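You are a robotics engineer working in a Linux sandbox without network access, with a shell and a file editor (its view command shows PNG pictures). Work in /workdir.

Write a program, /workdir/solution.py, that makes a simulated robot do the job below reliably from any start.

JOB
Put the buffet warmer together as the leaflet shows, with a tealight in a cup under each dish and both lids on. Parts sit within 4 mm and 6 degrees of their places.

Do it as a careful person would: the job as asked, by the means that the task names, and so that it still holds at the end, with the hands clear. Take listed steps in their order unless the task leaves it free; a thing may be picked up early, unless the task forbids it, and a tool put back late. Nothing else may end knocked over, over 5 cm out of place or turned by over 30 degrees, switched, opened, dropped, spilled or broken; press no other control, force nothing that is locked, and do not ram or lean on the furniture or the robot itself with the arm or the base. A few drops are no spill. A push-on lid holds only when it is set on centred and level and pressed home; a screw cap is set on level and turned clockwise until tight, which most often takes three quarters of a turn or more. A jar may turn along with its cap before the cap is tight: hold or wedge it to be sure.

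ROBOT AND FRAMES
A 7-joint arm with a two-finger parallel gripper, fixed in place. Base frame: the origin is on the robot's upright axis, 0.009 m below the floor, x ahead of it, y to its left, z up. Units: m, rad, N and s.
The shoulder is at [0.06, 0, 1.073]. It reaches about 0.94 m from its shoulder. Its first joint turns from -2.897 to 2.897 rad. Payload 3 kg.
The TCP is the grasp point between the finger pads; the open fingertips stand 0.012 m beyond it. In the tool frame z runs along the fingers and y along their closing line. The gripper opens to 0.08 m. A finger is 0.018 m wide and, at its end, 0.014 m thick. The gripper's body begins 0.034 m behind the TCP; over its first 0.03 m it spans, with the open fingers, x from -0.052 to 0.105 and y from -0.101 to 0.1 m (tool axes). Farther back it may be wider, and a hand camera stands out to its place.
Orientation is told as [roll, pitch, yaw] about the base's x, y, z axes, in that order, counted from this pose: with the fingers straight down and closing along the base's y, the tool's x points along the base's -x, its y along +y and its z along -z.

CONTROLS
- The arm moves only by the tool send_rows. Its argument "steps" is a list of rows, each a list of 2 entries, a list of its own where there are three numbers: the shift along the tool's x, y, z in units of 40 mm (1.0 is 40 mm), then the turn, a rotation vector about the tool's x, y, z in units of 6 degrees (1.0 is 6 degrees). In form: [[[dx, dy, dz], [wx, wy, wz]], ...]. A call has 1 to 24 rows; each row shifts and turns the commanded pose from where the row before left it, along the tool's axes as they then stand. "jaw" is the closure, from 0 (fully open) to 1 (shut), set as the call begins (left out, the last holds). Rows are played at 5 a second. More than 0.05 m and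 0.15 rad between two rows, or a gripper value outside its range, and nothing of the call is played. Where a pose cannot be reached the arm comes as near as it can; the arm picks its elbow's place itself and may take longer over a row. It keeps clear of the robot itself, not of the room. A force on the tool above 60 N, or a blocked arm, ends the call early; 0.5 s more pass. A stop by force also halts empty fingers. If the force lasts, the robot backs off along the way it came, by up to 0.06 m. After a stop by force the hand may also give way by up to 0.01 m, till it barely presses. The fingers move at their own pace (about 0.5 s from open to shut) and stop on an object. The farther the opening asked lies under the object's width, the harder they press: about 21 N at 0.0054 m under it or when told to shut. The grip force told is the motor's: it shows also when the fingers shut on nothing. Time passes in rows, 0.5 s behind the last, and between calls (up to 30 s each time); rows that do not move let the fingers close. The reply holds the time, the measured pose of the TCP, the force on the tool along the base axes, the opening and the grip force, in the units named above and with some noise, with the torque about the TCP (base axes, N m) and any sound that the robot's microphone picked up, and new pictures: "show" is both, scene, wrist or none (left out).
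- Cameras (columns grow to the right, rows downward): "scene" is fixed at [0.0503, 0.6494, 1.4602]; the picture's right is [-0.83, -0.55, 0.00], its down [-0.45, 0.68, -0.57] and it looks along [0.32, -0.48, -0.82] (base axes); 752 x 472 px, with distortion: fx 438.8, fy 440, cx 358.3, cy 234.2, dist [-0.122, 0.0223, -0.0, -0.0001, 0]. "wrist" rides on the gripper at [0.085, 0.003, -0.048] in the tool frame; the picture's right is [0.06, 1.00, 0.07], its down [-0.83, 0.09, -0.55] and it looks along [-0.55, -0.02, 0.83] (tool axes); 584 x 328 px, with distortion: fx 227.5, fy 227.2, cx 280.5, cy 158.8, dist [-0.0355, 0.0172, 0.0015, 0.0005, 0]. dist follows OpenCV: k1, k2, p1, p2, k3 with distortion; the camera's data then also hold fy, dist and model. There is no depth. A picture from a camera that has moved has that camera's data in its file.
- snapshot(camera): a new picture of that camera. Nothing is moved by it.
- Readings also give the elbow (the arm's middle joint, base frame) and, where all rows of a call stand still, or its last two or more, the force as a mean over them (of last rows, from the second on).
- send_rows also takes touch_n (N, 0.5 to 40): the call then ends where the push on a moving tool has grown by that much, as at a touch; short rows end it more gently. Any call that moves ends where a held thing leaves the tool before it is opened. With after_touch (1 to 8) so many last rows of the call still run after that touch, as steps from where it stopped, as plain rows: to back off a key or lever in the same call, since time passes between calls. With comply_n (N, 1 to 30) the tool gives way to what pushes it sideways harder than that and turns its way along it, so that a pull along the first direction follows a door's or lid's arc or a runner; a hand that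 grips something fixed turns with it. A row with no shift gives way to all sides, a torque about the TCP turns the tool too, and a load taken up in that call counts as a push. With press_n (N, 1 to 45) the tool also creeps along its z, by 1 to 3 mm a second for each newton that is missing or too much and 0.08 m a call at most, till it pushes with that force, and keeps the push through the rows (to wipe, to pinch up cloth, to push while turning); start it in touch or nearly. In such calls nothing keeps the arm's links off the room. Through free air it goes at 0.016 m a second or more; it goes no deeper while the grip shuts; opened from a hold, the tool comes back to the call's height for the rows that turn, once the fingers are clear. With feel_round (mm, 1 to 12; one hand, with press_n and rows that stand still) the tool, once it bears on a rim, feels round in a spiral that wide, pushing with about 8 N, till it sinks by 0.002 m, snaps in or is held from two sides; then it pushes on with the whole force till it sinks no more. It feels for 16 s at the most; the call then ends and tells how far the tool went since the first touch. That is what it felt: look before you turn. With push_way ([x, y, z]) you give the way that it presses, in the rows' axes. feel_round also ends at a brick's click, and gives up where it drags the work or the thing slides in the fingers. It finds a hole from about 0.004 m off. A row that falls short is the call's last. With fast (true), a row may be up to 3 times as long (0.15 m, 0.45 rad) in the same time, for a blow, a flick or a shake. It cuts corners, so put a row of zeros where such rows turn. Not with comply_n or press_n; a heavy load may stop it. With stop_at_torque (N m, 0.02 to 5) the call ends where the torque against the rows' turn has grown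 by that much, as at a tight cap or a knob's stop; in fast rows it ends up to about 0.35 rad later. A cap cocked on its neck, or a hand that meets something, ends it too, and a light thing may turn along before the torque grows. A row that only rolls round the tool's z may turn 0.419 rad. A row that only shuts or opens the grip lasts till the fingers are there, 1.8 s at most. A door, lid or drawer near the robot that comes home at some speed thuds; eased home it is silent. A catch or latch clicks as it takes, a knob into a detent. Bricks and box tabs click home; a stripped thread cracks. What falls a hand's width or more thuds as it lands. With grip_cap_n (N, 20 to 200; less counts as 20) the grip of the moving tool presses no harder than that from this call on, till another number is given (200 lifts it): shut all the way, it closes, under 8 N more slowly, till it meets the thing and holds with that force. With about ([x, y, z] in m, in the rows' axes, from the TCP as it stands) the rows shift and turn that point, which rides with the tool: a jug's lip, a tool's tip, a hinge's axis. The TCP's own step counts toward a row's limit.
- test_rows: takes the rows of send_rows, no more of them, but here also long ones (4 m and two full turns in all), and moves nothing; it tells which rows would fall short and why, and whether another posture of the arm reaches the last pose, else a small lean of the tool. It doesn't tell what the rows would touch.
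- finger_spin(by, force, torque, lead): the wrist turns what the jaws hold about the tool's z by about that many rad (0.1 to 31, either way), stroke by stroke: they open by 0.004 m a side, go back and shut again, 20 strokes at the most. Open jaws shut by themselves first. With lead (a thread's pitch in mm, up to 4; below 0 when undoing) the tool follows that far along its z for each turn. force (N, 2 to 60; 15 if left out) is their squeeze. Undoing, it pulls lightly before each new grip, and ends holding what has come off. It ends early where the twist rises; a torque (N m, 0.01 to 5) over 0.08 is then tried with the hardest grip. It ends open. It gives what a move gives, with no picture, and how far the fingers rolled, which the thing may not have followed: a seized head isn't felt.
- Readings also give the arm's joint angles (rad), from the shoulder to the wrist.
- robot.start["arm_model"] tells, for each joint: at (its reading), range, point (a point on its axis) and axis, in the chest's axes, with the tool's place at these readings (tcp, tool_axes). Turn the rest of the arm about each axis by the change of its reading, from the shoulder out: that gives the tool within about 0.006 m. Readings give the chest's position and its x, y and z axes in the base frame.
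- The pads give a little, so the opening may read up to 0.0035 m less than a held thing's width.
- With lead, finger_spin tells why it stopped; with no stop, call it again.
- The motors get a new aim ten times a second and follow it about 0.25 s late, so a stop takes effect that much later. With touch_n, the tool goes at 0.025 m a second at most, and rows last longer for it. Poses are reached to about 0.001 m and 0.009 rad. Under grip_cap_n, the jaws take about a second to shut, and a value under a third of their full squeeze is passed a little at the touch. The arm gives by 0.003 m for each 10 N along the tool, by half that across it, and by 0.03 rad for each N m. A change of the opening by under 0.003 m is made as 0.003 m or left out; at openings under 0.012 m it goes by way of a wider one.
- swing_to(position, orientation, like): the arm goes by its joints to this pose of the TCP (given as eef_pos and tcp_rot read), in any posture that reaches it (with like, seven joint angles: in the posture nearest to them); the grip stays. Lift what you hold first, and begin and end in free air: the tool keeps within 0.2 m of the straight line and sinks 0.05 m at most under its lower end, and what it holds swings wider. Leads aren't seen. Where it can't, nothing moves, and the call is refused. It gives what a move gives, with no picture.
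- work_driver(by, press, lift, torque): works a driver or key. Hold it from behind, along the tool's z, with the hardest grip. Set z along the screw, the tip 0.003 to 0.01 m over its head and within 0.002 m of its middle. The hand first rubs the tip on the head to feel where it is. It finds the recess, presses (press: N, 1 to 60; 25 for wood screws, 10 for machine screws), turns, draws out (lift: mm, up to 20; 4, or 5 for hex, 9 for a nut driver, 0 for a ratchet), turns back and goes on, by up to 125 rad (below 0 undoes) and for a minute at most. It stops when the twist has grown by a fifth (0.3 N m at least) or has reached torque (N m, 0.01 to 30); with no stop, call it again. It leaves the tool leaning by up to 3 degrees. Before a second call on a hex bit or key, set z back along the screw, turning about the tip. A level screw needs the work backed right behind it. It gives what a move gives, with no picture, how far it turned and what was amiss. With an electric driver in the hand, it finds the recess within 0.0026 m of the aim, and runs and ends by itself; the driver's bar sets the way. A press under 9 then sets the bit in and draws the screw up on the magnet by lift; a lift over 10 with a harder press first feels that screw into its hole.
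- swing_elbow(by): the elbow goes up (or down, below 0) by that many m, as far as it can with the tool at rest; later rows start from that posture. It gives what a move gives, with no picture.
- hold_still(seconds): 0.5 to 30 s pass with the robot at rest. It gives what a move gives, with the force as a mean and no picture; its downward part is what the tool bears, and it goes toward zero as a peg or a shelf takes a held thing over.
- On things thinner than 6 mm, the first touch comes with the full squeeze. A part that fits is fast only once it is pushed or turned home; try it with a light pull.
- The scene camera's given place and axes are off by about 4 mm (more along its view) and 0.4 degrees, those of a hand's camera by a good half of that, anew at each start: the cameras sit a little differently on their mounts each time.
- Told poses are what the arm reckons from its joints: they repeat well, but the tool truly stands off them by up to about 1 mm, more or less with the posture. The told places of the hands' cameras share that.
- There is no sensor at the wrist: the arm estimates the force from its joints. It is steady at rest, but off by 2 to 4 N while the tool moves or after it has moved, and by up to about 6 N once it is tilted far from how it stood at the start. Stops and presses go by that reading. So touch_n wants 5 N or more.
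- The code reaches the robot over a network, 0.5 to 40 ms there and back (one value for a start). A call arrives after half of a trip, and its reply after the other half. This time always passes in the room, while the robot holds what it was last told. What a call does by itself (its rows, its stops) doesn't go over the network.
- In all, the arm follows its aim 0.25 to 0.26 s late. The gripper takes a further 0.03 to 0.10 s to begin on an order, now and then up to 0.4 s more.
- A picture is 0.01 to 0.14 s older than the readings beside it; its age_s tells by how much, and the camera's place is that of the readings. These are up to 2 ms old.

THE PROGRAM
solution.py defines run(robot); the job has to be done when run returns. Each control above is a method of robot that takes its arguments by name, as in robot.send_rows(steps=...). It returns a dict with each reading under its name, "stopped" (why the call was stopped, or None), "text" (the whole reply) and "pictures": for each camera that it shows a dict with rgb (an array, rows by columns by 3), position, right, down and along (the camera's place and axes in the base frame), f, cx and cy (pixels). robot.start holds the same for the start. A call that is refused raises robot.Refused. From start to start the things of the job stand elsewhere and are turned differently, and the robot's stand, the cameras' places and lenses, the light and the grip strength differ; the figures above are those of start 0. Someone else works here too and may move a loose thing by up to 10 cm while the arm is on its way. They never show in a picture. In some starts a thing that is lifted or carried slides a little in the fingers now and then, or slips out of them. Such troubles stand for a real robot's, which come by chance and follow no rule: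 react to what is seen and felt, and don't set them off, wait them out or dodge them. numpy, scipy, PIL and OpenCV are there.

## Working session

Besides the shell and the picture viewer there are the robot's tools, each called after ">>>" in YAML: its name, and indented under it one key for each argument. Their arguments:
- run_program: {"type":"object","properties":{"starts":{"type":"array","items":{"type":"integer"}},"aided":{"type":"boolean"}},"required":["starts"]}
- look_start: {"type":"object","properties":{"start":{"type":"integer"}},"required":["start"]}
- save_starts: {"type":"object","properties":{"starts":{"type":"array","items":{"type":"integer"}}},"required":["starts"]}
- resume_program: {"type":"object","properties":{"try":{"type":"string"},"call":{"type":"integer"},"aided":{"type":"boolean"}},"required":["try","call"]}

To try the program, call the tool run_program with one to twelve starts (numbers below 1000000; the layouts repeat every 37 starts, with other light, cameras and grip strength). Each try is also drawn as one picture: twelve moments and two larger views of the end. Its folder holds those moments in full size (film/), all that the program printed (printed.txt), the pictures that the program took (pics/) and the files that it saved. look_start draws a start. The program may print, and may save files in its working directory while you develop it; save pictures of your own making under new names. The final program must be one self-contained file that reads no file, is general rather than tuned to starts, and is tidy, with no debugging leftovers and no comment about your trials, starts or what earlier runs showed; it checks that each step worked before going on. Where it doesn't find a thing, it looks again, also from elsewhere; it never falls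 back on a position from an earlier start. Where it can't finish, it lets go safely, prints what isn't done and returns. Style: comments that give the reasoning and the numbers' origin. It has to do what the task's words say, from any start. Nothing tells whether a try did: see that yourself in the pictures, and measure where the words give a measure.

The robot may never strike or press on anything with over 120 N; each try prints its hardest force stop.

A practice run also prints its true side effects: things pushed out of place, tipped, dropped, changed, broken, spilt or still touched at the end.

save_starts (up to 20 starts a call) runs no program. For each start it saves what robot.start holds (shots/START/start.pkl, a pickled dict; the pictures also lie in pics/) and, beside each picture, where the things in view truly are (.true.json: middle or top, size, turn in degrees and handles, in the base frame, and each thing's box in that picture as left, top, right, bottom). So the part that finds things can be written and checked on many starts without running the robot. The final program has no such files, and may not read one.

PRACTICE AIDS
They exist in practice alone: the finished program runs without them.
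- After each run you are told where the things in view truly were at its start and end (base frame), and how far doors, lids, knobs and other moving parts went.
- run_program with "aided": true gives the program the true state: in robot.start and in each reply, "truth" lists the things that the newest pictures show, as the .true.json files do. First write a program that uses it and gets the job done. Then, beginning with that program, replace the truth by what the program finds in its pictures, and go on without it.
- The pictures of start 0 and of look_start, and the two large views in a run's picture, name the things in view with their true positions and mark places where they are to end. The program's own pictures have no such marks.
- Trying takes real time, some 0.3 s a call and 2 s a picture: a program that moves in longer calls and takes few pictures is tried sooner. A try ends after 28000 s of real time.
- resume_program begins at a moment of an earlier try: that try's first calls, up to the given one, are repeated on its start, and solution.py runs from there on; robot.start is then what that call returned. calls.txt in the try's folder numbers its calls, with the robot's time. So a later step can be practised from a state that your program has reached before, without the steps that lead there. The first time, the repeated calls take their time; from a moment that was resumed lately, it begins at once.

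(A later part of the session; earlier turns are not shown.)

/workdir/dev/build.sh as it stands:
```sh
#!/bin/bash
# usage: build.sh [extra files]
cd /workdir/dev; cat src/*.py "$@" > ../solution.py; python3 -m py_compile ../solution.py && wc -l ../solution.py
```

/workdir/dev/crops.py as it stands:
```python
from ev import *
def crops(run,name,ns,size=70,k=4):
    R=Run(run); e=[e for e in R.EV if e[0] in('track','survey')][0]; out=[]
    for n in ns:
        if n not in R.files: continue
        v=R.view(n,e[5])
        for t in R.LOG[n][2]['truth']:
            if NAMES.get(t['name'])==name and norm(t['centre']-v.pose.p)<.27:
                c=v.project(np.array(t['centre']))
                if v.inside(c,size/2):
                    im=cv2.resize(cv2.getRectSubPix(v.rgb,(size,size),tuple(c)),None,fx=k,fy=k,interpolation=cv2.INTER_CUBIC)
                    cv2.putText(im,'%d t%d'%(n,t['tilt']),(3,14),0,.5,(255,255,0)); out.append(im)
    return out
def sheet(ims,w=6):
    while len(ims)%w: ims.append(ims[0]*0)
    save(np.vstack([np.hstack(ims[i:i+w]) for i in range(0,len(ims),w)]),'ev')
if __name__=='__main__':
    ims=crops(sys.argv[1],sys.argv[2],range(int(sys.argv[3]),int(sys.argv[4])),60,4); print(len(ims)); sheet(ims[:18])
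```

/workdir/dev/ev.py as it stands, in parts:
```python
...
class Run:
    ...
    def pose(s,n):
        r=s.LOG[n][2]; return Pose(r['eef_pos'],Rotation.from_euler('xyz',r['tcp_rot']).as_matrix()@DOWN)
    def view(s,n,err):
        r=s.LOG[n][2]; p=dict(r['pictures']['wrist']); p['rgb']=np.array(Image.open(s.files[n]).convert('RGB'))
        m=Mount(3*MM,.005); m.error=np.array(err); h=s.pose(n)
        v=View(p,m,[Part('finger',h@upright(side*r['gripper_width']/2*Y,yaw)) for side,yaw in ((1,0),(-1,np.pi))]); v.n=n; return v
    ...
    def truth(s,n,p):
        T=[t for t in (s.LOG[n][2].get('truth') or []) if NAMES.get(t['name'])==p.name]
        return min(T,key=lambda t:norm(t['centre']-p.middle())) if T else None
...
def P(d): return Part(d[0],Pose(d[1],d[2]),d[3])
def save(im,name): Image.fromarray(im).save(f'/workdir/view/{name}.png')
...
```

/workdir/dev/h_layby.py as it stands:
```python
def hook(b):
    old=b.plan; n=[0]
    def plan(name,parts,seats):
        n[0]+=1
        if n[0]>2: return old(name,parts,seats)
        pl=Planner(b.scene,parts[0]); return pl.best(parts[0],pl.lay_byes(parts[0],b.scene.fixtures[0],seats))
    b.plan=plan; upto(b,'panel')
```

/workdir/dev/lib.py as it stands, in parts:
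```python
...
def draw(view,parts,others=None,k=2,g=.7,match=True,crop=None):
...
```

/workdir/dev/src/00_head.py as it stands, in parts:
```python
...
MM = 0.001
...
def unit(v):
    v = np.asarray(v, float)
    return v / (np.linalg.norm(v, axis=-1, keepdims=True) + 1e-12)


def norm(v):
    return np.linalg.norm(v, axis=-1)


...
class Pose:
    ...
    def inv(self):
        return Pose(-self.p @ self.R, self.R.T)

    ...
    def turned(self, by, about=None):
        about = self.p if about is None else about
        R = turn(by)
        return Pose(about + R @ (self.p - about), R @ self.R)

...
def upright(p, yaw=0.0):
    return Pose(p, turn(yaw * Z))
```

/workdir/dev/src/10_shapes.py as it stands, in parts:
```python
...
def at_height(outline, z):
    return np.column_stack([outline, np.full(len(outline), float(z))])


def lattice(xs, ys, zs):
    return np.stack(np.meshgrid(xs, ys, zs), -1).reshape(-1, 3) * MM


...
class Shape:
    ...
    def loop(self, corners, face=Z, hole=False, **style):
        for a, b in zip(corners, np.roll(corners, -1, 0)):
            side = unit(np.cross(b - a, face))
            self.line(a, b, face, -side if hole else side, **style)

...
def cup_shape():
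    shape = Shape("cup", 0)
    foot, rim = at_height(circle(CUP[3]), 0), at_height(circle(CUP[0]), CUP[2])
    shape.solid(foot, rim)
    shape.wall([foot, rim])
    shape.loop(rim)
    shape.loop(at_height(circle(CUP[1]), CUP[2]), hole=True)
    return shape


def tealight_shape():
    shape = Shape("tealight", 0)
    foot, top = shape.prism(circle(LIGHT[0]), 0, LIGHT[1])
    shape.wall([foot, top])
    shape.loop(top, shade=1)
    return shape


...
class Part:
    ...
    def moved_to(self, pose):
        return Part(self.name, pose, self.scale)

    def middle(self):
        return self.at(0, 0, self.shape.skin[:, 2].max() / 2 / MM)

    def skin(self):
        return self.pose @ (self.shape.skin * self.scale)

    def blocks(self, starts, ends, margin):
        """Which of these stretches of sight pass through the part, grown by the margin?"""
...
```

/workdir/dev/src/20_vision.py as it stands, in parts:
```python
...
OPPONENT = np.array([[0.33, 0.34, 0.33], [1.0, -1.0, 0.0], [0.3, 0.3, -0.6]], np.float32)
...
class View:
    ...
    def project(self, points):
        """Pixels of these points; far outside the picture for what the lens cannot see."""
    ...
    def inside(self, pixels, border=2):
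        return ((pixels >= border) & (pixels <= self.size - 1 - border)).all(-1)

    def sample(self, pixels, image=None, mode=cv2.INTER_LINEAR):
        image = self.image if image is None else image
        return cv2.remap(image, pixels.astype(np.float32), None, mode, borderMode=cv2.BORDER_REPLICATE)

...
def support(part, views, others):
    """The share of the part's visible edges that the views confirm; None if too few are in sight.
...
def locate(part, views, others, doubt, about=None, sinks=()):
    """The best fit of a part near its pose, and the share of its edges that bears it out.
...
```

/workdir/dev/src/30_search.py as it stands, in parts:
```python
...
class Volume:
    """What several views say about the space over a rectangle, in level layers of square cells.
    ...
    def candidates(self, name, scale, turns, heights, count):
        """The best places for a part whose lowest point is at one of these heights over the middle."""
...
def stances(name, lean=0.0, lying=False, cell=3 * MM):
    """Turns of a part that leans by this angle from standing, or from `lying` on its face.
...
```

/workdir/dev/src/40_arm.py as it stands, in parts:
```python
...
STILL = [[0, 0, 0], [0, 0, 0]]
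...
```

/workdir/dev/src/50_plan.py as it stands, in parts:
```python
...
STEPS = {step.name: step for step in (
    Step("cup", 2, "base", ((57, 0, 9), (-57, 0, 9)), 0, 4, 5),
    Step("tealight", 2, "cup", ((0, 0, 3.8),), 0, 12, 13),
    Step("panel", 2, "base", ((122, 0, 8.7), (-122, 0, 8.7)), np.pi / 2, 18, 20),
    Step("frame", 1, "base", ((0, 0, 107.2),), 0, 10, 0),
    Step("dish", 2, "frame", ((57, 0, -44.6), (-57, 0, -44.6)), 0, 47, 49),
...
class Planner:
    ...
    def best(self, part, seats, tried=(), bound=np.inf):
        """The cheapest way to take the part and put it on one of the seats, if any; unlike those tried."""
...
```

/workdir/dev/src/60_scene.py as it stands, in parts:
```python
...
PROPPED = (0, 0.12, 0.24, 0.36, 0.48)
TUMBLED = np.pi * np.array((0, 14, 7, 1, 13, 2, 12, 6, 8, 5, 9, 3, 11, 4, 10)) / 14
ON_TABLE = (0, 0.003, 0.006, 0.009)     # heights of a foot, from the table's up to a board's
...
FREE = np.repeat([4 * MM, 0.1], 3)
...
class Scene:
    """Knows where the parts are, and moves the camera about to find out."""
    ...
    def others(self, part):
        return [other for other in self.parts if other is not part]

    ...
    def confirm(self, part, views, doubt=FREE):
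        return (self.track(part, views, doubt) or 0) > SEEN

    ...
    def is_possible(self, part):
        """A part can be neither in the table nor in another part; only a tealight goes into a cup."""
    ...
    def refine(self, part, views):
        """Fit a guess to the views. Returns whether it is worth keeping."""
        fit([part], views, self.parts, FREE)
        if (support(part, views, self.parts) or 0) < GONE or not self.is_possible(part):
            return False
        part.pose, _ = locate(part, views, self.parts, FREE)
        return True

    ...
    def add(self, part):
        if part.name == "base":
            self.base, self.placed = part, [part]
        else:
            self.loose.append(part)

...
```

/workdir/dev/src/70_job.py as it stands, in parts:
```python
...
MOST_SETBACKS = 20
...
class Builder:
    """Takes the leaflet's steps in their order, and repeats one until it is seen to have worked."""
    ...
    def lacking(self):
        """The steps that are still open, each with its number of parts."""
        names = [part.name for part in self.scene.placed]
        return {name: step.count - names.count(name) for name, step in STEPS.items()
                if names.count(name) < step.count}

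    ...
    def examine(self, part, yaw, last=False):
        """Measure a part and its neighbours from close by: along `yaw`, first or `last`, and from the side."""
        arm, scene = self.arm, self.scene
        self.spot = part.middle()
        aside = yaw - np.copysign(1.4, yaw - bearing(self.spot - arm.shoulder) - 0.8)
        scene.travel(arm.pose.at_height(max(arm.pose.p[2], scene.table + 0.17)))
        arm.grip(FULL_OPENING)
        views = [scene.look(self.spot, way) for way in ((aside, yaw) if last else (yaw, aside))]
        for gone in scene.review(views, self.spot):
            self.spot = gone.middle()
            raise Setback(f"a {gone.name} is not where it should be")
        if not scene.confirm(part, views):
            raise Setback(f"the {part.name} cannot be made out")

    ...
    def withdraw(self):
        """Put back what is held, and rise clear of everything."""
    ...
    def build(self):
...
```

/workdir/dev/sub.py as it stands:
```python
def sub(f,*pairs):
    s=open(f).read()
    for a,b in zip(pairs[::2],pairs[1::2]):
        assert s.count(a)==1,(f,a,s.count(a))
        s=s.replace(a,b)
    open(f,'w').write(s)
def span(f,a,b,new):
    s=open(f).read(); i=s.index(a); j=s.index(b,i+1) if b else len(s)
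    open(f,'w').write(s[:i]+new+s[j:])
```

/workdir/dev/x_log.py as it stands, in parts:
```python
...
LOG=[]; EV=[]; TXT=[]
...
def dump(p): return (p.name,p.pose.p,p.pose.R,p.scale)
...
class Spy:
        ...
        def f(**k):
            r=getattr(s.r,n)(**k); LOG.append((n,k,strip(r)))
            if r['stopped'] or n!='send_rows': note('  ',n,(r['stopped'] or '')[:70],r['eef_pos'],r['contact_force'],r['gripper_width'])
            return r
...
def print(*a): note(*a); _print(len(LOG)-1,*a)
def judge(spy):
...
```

View /workdir/view/ev.png

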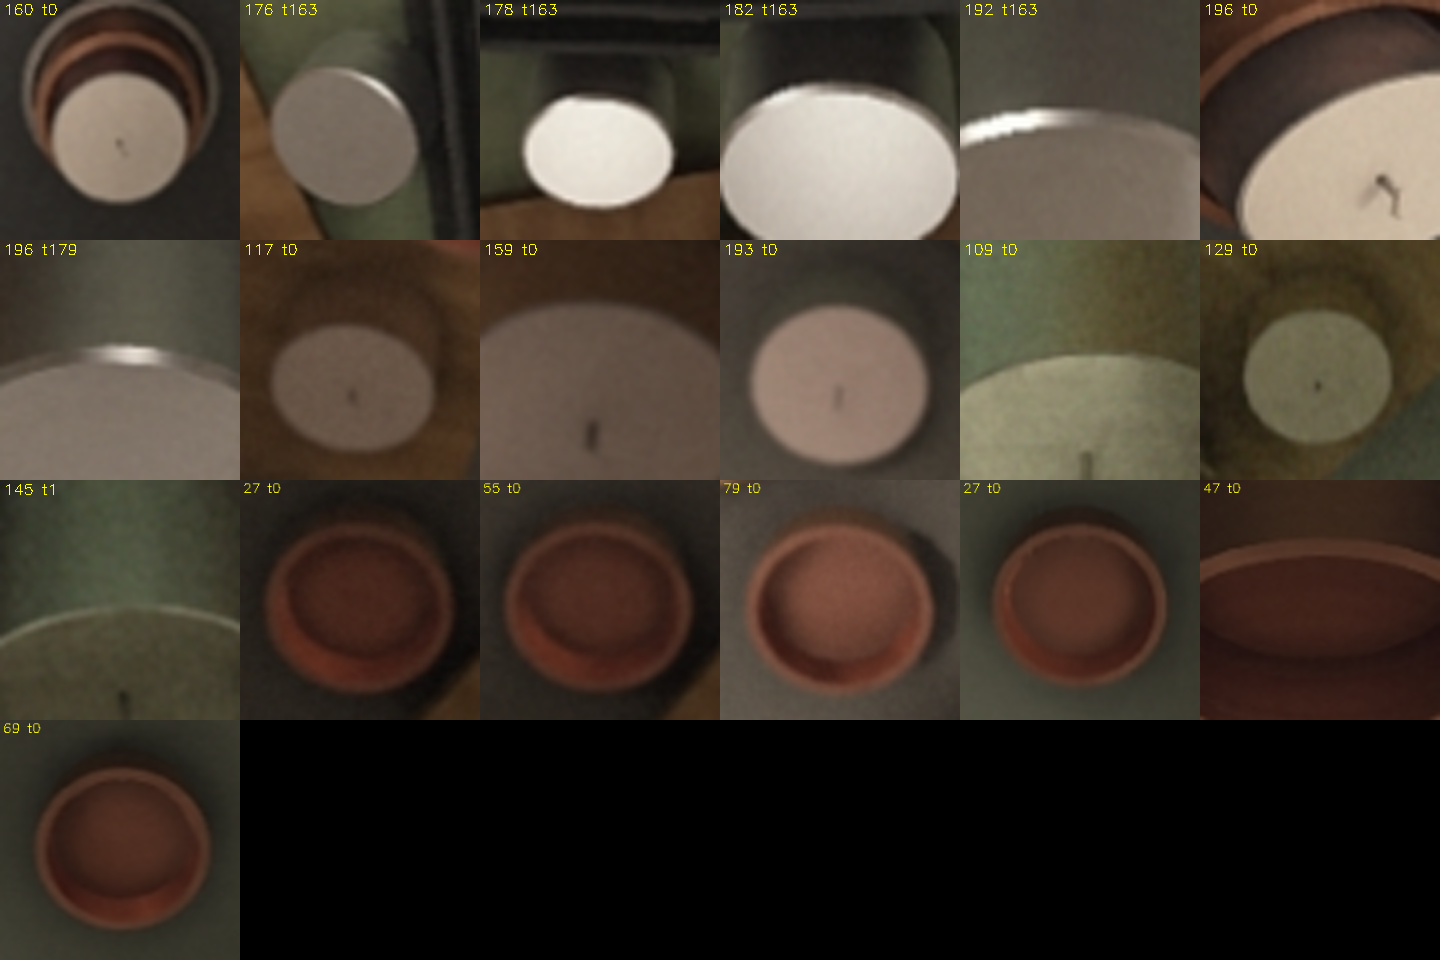

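```bash
cd /workdir/dev; cat > t14.py <<'E'
from ev import *
out=[]
g=np.linspace(-1,1,41)
for run in sorted(glob.glob('../runs/01[24]_*')):
    R=Run(os.path.basename(run))
    for e in R.EV:
        if e[0]=='track' and e[2][0] in('cup','tealight') and len(e[1])>=2 and (e[7] or 0)>.55:
            p=P(e[3]); O=[P(d) for d in e[4]]
            if p.name=='cup' and any(o.name=='tealight' and norm(o.pose.p-p.pose.p)<.02 for o in O): continue
            if e[1][0]>230: continue
            for n in e[1]:
                v=R.view(n,e[5]); r,h=p.shape.skin.max(0)[1:]
                pts=p.pose@(np.dstack([*np.meshgrid(g*r,g*r),np.full((41,41),h)])*p.scale)
                q=pts[np.hypot(*np.meshgrid(g,g))<.8][::7]
                if not v.inside(v.project(q)).all() or any(o.blocks(q,v.pose.p,MM).any() for o in O+v.hiders): continue
                t=R.truth(n,p)
                out.append((run[8:],n,e[1][-1],p.name,t and t['tilt'],unit(v.pose.p-q.mean(0))@p.pose.R[:,2],norm(v.pose.p-q.mean(0)),v.sample(v.project(pts),mode=cv2.INTER_CUBIC),tuple(e[3][1].round(2))))
pickle.dump(out,open('faces.pkl','wb')); print(len(out))
E
time python3 t14.py; cat > t15.py <<'E'
from ev import *
F=pickle.load(open('faces.pkl','rb')); g=np.linspace(-1,1,41); xx,yy=np.meshgrid(g,g); rr=np.hypot(xx,yy)
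def rel(im,mask,lim=.75):
    L=cv2.GaussianBlur(im[...,0],(0,0),.8); m=rr<lim
    A=np.polynomial.polynomial.polyvander2d(xx[m],yy[m],(2,2)); res=np.zeros_like(L); res[m]=L[m]-A@np.linalg.lstsq(A,L[m],rcond=None)[0]
    return (-res[mask&m]).max()/(L[m].mean()+10)
pc=lambda a:np.percentile(a,[0,1,5,50,95,99,100]).round(3)
T=[f for f in F if f[3]=='tealight' and (f[4] or 0)<90]; C=[f for f in F if f[3]=='cup']
for lo,hi in((0,.25),(.25,.3),(.3,1)):
  t=[f for f in T if lo<f[6]<hi]; c=[f for f in C if lo<f[6]<hi]
  print(len(t),'wick',pc([rel(f[7],rr<.5) for f in t]),'plain',pc([rel(f[7],(rr>.5)&(rr<.7)) for f in t]))
  print(len(c),'cup',pc([rel(f[7],rr<1) for f in c]))
print([(f[1],round(f[6],2),rel(f[7],rr<1),rel(f[7],rr<.5)) for f in F if (f[4] or 0)>90])
T.sort(key=lambda f:rel(f[7],rr<.5)); C.sort(key=lambda f:rel(f[7],rr<1))
def pic(f):
    im=cv2.resize(np.clip(f[7]@np.linalg.inv(OPPONENT.T),0,255).astype(np.uint8),(160,160),interpolation=cv2.INTER_CUBIC); cv2.putText(im,'%s %d %.2f'%(f[0][1:3]+'_'+f[0][9:],f[1],f[6]),(2,12),0,.4,(255,255,0)); return im
save(np.vstack([np.hstack([pic(f) for f in L]) for L in (T[:8],T[8:16],C[:8])]),'ev')
E
python3 t15.py
```

```text
1227
449 wick [0.041 0.059 0.082 0.151 0.231 0.266 0.286] plain [0.009 0.01  0.011 0.017 0.029 0.037 0.046]
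421 cup [0.073 0.076 0.09  0.137 0.201 0.232 0.259]
126 wick [0.031 0.042 0.076 0.145 0.221 0.264 0.275] plain [0.007 0.008 0.012 0.018 0.027 0.034 0.124]
42 cup [0.083 0.084 0.09  0.162 0.23  0.238 0.24 ]
97 wick [0.036 0.039 0.066 0.118 0.177 0.218 0.221] plain [0.008 0.009 0.01  0.017 0.045 0.072 0.078]
80 cup [0.061 0.063 0.071 0.131 0.182 0.217 0.225]
[(176, np.float64(0.21), np.float32(0.02118302), np.float32(0.02118302)), (178, np.float64(0.21), np.float32(0.007179318), np.float32(0.007179318)), (176, np.float64(0.21), np.float32(0.020872816), np.float32(0.020872816)), (178, np.float64(0.21), np.float32(0.007212534), np.float32(0.006959706)), (210, np.float64(0.2), np.float32(0.015701769), np.float32(0.015701769)), (212, np.float64(0.2), np.float32(0.017135702), np.float32(0.017135702)), (210, np.float64(0.2), np.float32(0.015597804), np.float32(0.015597804)), (212, np.float64(0.2), np.float32(0.017166227), np.float32(0.017166227)), (217, np.float64(0.29), np.float32(0.012257026), np.float32(0.012257026)), (219, np.float64(0.29), np.float32(0.015452373), np.float32(0.01459097)), (221, np.float64(0.29), np.float32(0.013544074), np.float32(0.011401381)), (223, np.float64(0.29), np.float32(0.010651534), np.float32(0.006090518))]
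real	0m14.516s
user	0m13.607s
sys	0m1.004s
```

View /workdir/view/ev.png

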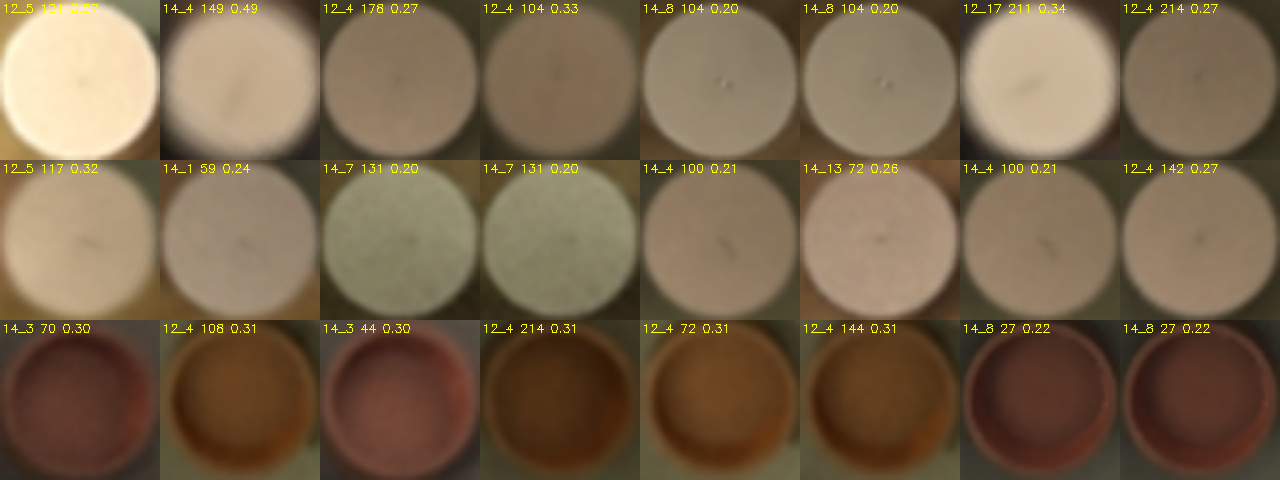

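```bash
cd /workdir/dev; python3 - <<'E'
from sub import *
sub('src/10_shapes.py','''    shape.loop(rim)
''','''    shape.loop(foot[::-1], face=-Z)
    shape.loop(rim)
''','''    shape.loop(top, shade=1)
    return shape''','''    shape.loop(foot[::-1], face=-Z)
    shape.loop(top, shade=1)
    return shape''')
open('src/20_vision.py','a').write('''

def relief(part, views, others):
    """How deep the darkest mark on a round part's top is, in the view that shows it best."""
    radius, height = part.shape.skin.max(0)[1:] * part.scale
    disc = lattice(np.arange(-15, 16), np.arange(-15, 16), 0) / (20 * MM)
    disc = disc[norm(disc) < 0.75]
    points = part.pose @ (disc * radius + height * Z)
    smooth = np.polynomial.polynomial.polyvander2d(disc[:, 0], disc[:, 1], (2, 2))
    depths = []
    for view in views:
        eye, pixels = view.pose.p, view.project(points)
        if (unit(eye - points[0]) @ part.pose.R[:, 2] > 0.4 and view.inside(pixels).all()
                and not any(other.blocks(points, eye, MM).any() for other in others + view.hiders)):
            light = view.sample(pixels[None], cv2.GaussianBlur(view.image[..., 0], (0, 0), 0.7))[0]
            marks = smooth @ np.linalg.lstsq(smooth, light, rcond=None)[0] - light
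            depths.append(marks.max() / (light.mean() + 10))
    # A wick or a cup's inside gives about 0.15, a bare foot 0.02; an unseen end counts as neither.
    return max(depths, default=0.05)


def true_way_up(part, views, others):
    """The outline of a cup or tealight is the same either way up, but its foot is bare."""
    flipped = part.moved_to(part.pose.turned(np.pi * part.pose.R[:, 0], part.middle()))
    return max(part, flipped, key=lambda guess: relief(guess, views, others)).pose

''')
sub('src/70_job.py','''        if not scene.confirm(part, views):''','''        if not part.shape.period:
            part.pose = true_way_up(part, views, scene.others(part))
        if not scene.confirm(part, views):''')
E
cat > t14.py <<'E'
from ev import *
out={}
for run in sorted(glob.glob('../runs/01[24]_*')):
    R=Run(os.path.basename(run)); last={}
    for e in R.EV:
        if e[0]=='track' and len(e[1])==2: last[e[1][-1]]=e
    for e in last.values():
        if e[2][0] in('cup','tealight') and (e[7] or 0)>.55:
            p=P(e[3]); O=[P(d) for d in e[4]]; V=[R.view(n,e[5]) for n in e[1]]; t=R.truth(e[1][-1],p)
            out.setdefault((p.name,t['tilt']>90),[]).append(relief(p,V,O))
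            if t['tilt']>90: q=p.moved_to(true_way_up(p,V,O)); print(e[7],locate(q,V,O,FREE)[1],q.pose.tilt)
for k,v in out.items(): print(k,len(v),np.sort(v)[:8].round(3),np.median(v))
E
python3 t14.py; sed -n 143,147p ../runs/012_start19/calls.txt;  python3 - <<'E'
import os; os.chdir('/workdir/dev')
from ev import *
R=Run('012_start19'); print([(e[0],e[1]) for e in R.EV[:3]],[(len(e),e[1]) for e in R.EV if e[0]=='stock'])
E
```

```text
0.8489503355554462 0.8484688552853157 2.860700310025578
0.9746596932442753 0.9854956626278405 3.113426061332506
('cup', False) 101 [0.109 0.109 0.11  0.111 0.114 0.115 0.116 0.117] 0.15640443659760409
('tealight', False) 80 [0.096 0.1   0.107 0.111 0.112 0.113 0.118 0.118] 0.1687265681587859
('tealight', True) 2 [0.016 0.02 ] 0.01791465762617038
143 250.1 s send_rows
144 253.0 s send_rows
145 254.7 s send_rows
146 258.3 s send_rows
147 259.2 s send_rows
[('track', [22, 24]), ('track', [22, 24]), ('track', [22, 24])] [(6, 146), (6, 215), (6, 245), (6, 275), (6, 305), (6, 335), (6, 365), (6, 395), (6, 425), (6, 455), (6, 485)]
```

```bash
cd /workdir/dev; python3 - <<'E'
from ev import *
R=Run('017_start11'); print(R.LOG[0][2].keys(), R.LOG[0][2]['pictures'].keys())
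E
```

```text
dict_keys(['stopped', 'text', 'clock', 'eef_pos', 'tcp_rot', 'contact_force', 'mean force', 'wrist_torque', 'gripper_width', 'grasp_force', 'joint angles', 'elbow', "joints allow a turn about the tool's z of", 'chest position', 'chest axes', 'truth', 'pictures', 'arm_model']) dict_keys(['wrist'])
```

```bash
cd /workdir/dev; cat > x_fresh.py <<'E'

def run(robot):
    spy=Spy(robot); spy.start={**spy.start,**spy.send_rows(steps=[STILL],show='both')}; b=Builder(spy)
    try: hook(b); judge(spy)
    except Exception: _print(traceback.format_exc()[-700:])
    pickle.dump((LOG,EV),open('log.pkl','wb')); open('notes.txt','w').write('\n'.join(TXT)+'\n')
def upto(b,last,most=6):
    global MOST_SETBACKS; MOST_SETBACKS=most
    names=list(STEPS)[:list(STEPS).index(last)+1]
    b.lacking=lambda:{k:v for k,v in Builder.lacking(b).items() if k in names}
    b.build(); b.withdraw()
E
echo "def hook(b): upto(b,'tealight')" > h_light.py; ./build.sh x_log.py x_fresh.py h_light.py
```

```text
1832 ../solution.py
```

>>> resume_program:
  try: "012_start19"
  call: 145
  aided: true

```text
start 19: the program ran to its end; ended at 484 s after 83 calls; force stops 0; side effects: none; picture: runs/018_start19/film.png
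truly, at the start (base frame, m): warmer base middle [0.586, 0.429, 0.75], turned -56.0 degrees; top frame middle [0.451, 0.314, 0.752], turned -45.0 degrees; side panel middle [0.744, 0.202, 0.796], turned 132.0 degrees; burner cup middle [0.571, 0.18, 0.751], turned -87.0 degrees; tealight middle [0.822, 0.141, 0.749], turned -18.0 degrees; small steel dish middle [0.207, 0.694, 0.769], turned 115.0 degrees; small steel lid middle [0.345, 0.718, 0.761], turned 115.0 degrees; side panel middle [0.765, 0.212, 0.796], turned 131.0 degrees; burner cup middle [0.682, 0.052, 0.752], turned 0.0 degrees; tealight middle [0.747, 0.089, 0.753], turned -21.0 degrees; small steel dish middle [0.437, 0.584, 0.769], turned 105.0 degrees; small steel lid middle [0.288, 0.529, 0.761], turned -152.0 degrees
truly, at the end (base frame, m): warmer base middle [0.586, 0.429, 0.75], turned -56.0 degrees; top frame middle [0.451, 0.314, 0.752], turned -45.0 degrees; side panel middle [0.843, 0.231, 0.752], turned 140.0 degrees; burner cup middle [0.556, 0.472, 0.754], turned 39.0 degrees; tealight middle [0.557, 0.472, 0.761], turned 4.0 degrees; small steel dish middle [0.207, 0.694, 0.769], turned 115.0 degrees; small steel lid middle [0.345, 0.718, 0.761], turned 115.0 degrees; side panel middle [0.8, 0.233, 0.754], turned 128.0 degrees; burner cup middle [0.616, 0.385, 0.754], turned 97.0 degrees; tealight middle [0.649, 0.303, 0.754], turned 83.0 degrees; small steel dish middle [0.437, 0.584, 0.769], turned 105.0 degrees; small steel lid middle [0.288, 0.529, 0.761], turned -152.0 degrees; buffet warmer leaflet middle [0.822, 0.506, 0.87], turned -55.0 degrees; slotted board middle [0.674, 0.183, 0.749], turned -44.0 degrees
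25 Setback: a panel has not been found.
40 Setback: no cup is in sight and within reach.
50 Setback: no cup is in sight and within reach.
61 Setback: no cup is in sight and within reach.
72 Setback: no cup is in sight and within reach.
83 Setback: no cup is in sight and within reach.
Traceback (most recent call last):
  File "solution.py", line 1824, in run
    try: hook(b); judge(spy)
         ~~~~^^^
  File "solution.py", line 1832, in hook
    def hook(b): upto(b,'tealight')
                 ~~~~^^^^^^^^^^^^^^
  File "solution.py", line 1831, in upto
    b.build(); b.withdraw()
    ~~~~~~~^^
  File "solution.py", line 1732, in build
    raise Setback("there were too many setbacks")
<run_path>.Setback: there were too many setbacks
```

```bash
cd /workdir/dev; cat ../runs/018_start19/notes.txt | cut -c1-200
```

```text
 25 survey [1.0, 0.9, 0.1, -2.8, 1.7, 2.5] scale 0.9302 table 0.7388 ['panel', 'cup']
 25 Setback: a panel has not been found.
 27 STOCK
 35 stock: missing [] [('panel', 'err [-376.3, 356.0, -10.9] tilt 92.0/107'), ('panel', 'err [-347.7, 354.6, -10.1] tilt 92.0/107'), ('cup', 'err [-64.7, 107.0, 17.2] tilt 117.4/0')] 59s
 40 track cup 2 0.85 [0.1, -0.0, 0.1] err [-0.3, -0.4, 0.6] tilt 0.5/0
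 40   seat cup [0.1, -0.5, 0.4] tilt 0.5 yaw 66.6
 40 Setback: no cup is in sight and within reach.
 42 STOCK
 50 stock: missing [] [] 0s
 50 Setback: no cup is in sight and within reach.
 52 STOCK
 61 stock: missing [] [] 0s
 61 Setback: no cup is in sight and within reach.
 63 STOCK
 72 stock: missing [] [] 0s
 72 Setback: no cup is in sight and within reach.
 74 STOCK
 83 stock: missing [] [] 0s
 83 Setback: no cup is in sight and within reach.
```

```bash
cd /workdir/dev; python3 - <<'E'
from ev import *
R=Run('018_start19'); e=[e for e in R.EV if e[0]=='stock'][1]; O=[P(d) for d in e[3]+e[4]]
V=[R.view(n,e[5]) for n in R.files if 27<n<=35]
for p in O[-3:]: print(p.name,support(p,V,O),p.middle(),p.skin()[:,2].min()-.7388)
ims=[draw(v,O[-3:],O,k=1.5) for v in V]; save(np.vstack([np.hstack(ims[:2]),np.hstack(ims[2:4])]),'ev')
E
```

```text
panel 0.9221925062425139 [0.4237 0.589  0.7431] -0.0016159454319447653
panel 0.6814789342446299 [0.4523 0.5876 0.7439] 0.0008003158557343681
cup 0.594910099792287 [0.4913 0.579  0.7712] 0.009381990405179175
```

View /workdir/view/ev.png

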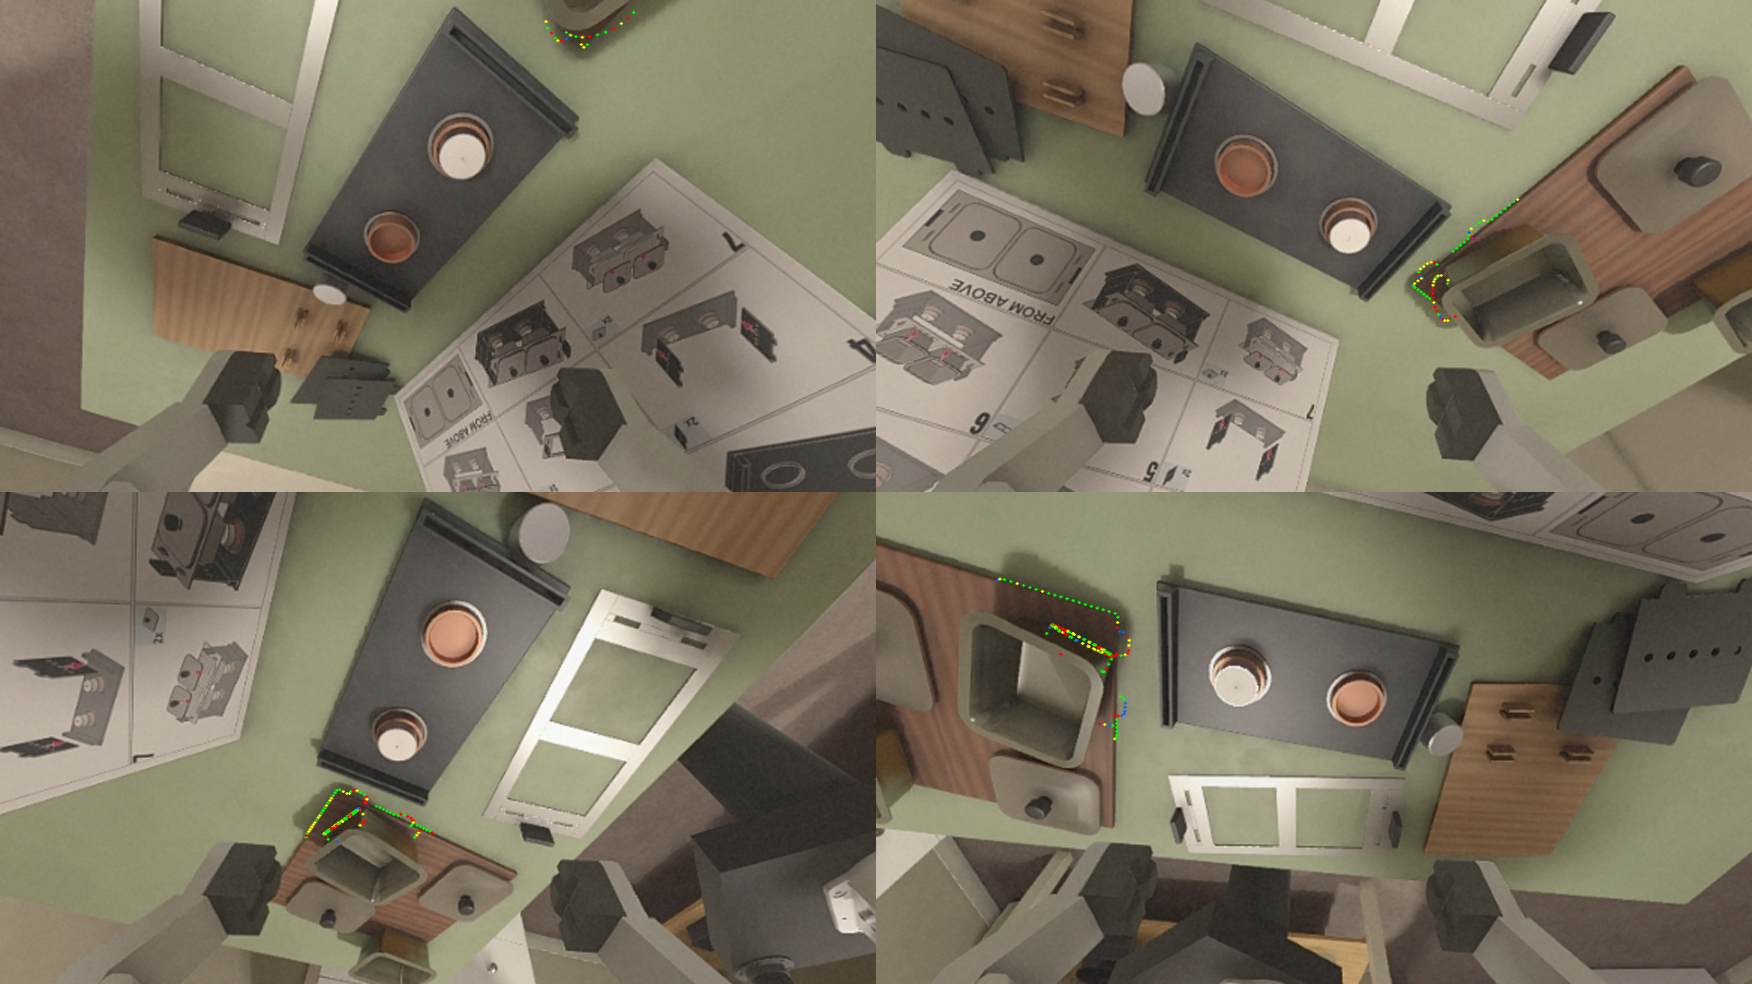

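```bash
cd /workdir/dev; cat > t16.py <<'E'
# strongest false 'fallen' finds when all true parts are known
from ev import *
import time
def best_false(Sc,vol,name,leans,heights,lying=False):
    out=[]
    for lean in leans:
        for score,p in vol.candidates(name,Sc.scale,stances(name,lean,lying),heights,10):
            if Sc.refine(p,vol.views) and Sc.is_possible(p):
                sk=p.skin(); cov=np.any([o.blocks(sk,sk+Z,0) for o in Sc.parts],0).mean()
                out.append((score,support(p,vol.views,Sc.parts) or 0,support(p,vol.views,[]) or 0,cov,p))
    return out
res=[]
for run in sys.argv[2:]:
    R=Run(run); st=[e for e in R.EV if e[0]=='stock'][:1]
    for e in st:
        ns=[n for n in sorted(R.files) if n>=e[1]][:4]; V=[R.view(n,e[5]) for n in ns]
        after=[v for v in R.EV if v[0]=='track' and v[1][0]>ns[-1]][0]; O=[P(d) for d in [after[2]]+after[4]]
        if run=='018_start19': O=[p for p in O if p.pose.tilt<1]
        Sc=Scene(None)
        for p in sorted(O,key=lambda p:p.name!='base'): Sc.add(p)
        Sc.table=Sc.base.pose.p[2]; Sc.scale=Sc.base.scale
        vol=Volume(V,upright(e[2][0]).at_height(Sc.table),(.22,.22) if run!='018_start19' else (.4,.4)); line=run[4:]
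        for name,a in (('panel',(PROPPED,ON_TABLE,True)),('tealight',(TUMBLED,np.arange(0,.04,.003))),('cup',(TUMBLED,np.arange(0,.04,.003)))):
            o=sorted(best_false(Sc,vol,name,*a),key=lambda r:-r[0]-r[1]); res+=[(run,name,ns,e[5],*r[:4],(r[4].name,r[4].pose.p,r[4].pose.R,r[4].scale)) for r in o]
            line+=' | '+name[0]+' '+' '.join('%d/%d/%d/%d'%tuple(np.array(r[:4])*100) for r in o[:3 if run!='018_start19' else 12])
        print(line,flush=True)
pickle.dump(res,open(sys.argv[1],'wb'))
E
grep -l STOCK ../runs/01[24]*/notes.txt | cut -d/ -f3 | tr '\n' ' '; (python3 t16.py /tmp/f1.pkl 018_start19 014_start1 014_start12 014_start18 014_start19 012_start17 &  python3 t16.py /tmp/f2.pkl 014_start3 014_start6 012_start5 012_start2 012_start10 012_start16 014_start9 014_start13 014_start7 014_start4 014_start8; wait)
```

```text
012_start10 012_start16 012_start17 012_start19 012_start2 012_start4 012_start5 012_start8 014_start1 014_start11 014_start12 014_start13 014_start18 014_start19 014_start3 014_start4 014_start6 014_start9 start19 | p 59/72/72/0 54/72/72/0 51/72/55/62 50/72/72/0 47/73/73/0 48/72/61/42 46/72/72/0 49/67/67/0 48/60/47/38 48/60/60/0 48/60/60/0 43/63/47/40 | t 77/62/62/0 77/51/51/0 73/50/45/39 53/69/59/70 71/47/47/0 53/64/56/63 33/82/80/43 47/65/61/40 45/63/55/60 43/65/63/61 35/67/67/0 38/63/63/0 | c 73/75/75/3 58/84/60/24 70/68/68/0 78/54/53/41 73/57/57/0 74/55/47/54 74/53/53/38 74/52/47/54 57/64/64/0 58/59/42/76 39/75/66/48 58/53/53/0
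start1 | p 55/66/43/21 57/60/38/8 52/54/39/28 | t 70/71/58/15 83/44/44/0 69/51/51/0 | c 66/80/72/16 70/64/64/0 64/62/62/0
start12 | p 33/62/46/1 32/58/58/0 30/58/58/0 | t 66/63/59/62 60/65/59/72 67/55/51/54 | c 60/64/64/0 48/64/64/0 54/51/51/0
start18 | p 46/67/56/35 43/68/56/35 47/57/50/29 | t 44/48/38/43 28/46/38/44 | c 54/77/78/0 55/77/77/0 18/65/65/0
start19 | p 46/62/62/0 44/62/62/0 41/63/52/2 | t 65/74/56/78 78/51/51/0 68/60/60/0 | c 59/65/65/0 58/66/66/0 58/65/65/0
start17 | p 44/60/49/41 39/57/34/15 40/53/32/14 | t 61/73/60/77 58/69/68/65 61/66/55/77 | c 77/65/57/57 67/62/62/26 72/54/54/0Traceback (most recent call last):
  File "/workdir/dev/t16.py", line 2, in <module>
    from ev import *
  File "/workdir/dev/ev.py", line 18, in <module>
    if os.path.exists('/workdir/view/ev.png'): os.remove('/workdir/view/ev.png')
                                               ~~~~~~~~~^^^^^^^^^^^^^^^^^^^^^^^^
FileNotFoundError: [Errno 2] No such file or directory: '/workdir/view/ev.png'
```

```bash
cd /workdir/dev; python3 t16.py /tmp/f2.pkl 014_start3 014_start6 012_start5 012_start2 012_start10 012_start16 014_start9 014_start13 014_start4; cat > t17.py <<'E'
from crops import *
res=pickle.load(open('/tmp/f1.pkl','rb'))+pickle.load(open('/tmp/f2.pkl','rb')); res=[r for r in res if r[7]<.35]; res.sort(key=lambda r:-r[4]-r[5]); seen=[]; ims=[]
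for r in res:
    if any(s[0]==r[0] and norm(P(s[8]).middle()-P(r[8]).middle())<.03 for s in seen): continue
    seen.append(r); R=Run(r[0]); p=P(r[8]); V=sorted([R.view(n,r[3]) for n in r[2]],key=lambda v:norm(v.project(p.middle())-v.centre))
    im=draw(V[0],[p],[],k=2,crop=(220,220)).copy(); cv2.putText(im,'%s %s %d/%d'%(r[0][9:],r[1][0],r[4]*100,r[5]*100),(3,14),0,.5,(255,255,0)); ims.append(im)
    if len(ims)==18: break
sheet(ims)
E
python3 t17.py
```

```text
start3 | p 33/59/36/0 32/44/41/2 31/43/34/2 | t 59/69/64/57 62/59/57/42 52/68/62/57 | c 61/48/48/0 47/50/47/12 41/54/54/0
start6 | p 33/62/42/5 39/54/37/1 37/53/34/1 | t 62/79/55/84 62/61/59/60 62/60/59/54 | c 52/61/58/0 45/59/55/0 48/52/52/0
start5 | p 36/69/40/2 42/47/35/8 35/49/30/2 | t 62/74/58/80 58/66/55/80 56/66/62/55 | c 70/76/76/0 67/66/65/0 51/67/67/0
start2 | p 35/62/25/46 38/59/24/43 38/58/26/42 | t 74/60/34/0 72/57/27/0 75/52/54/0 | c 70/75/61/0 74/57/60/0 72/57/57/0
start10 | p 45/64/52/0 44/64/53/0 42/64/52/0 | t 32/65/65/0 28/50/50/0 21/55/55/4 | c 62/56/31/4 57/53/50/30 61/49/50/24
start16 | p 36/54/45/3 35/53/39/1 29/56/43/4 | t 66/76/76/0 70/62/62/0 61/71/65/61 | c 67/78/78/0 69/67/67/0 67/67/67/0
start9 | p 39/61/38/3 40/53/40/2 39/52/40/3 | t 62/69/64/68 60/70/63/72 55/62/56/65 | c 47/89/55/0 69/62/59/32 57/66/63/37
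start13 | p 37/73/50/11 38/70/51/7 38/64/51/2 | t 70/57/57/0 55/65/61/53 49/72/69/62 | c 68/62/62/0 51/66/66/0 53/57/57/0
start4 | p 47/55/38/10 48/54/39/12 34/63/38/14 | t 62/73/63/73 68/66/58/73 64/66/64/62 | c 59/63/63/0 60/55/55/0 60/43/43/0
```

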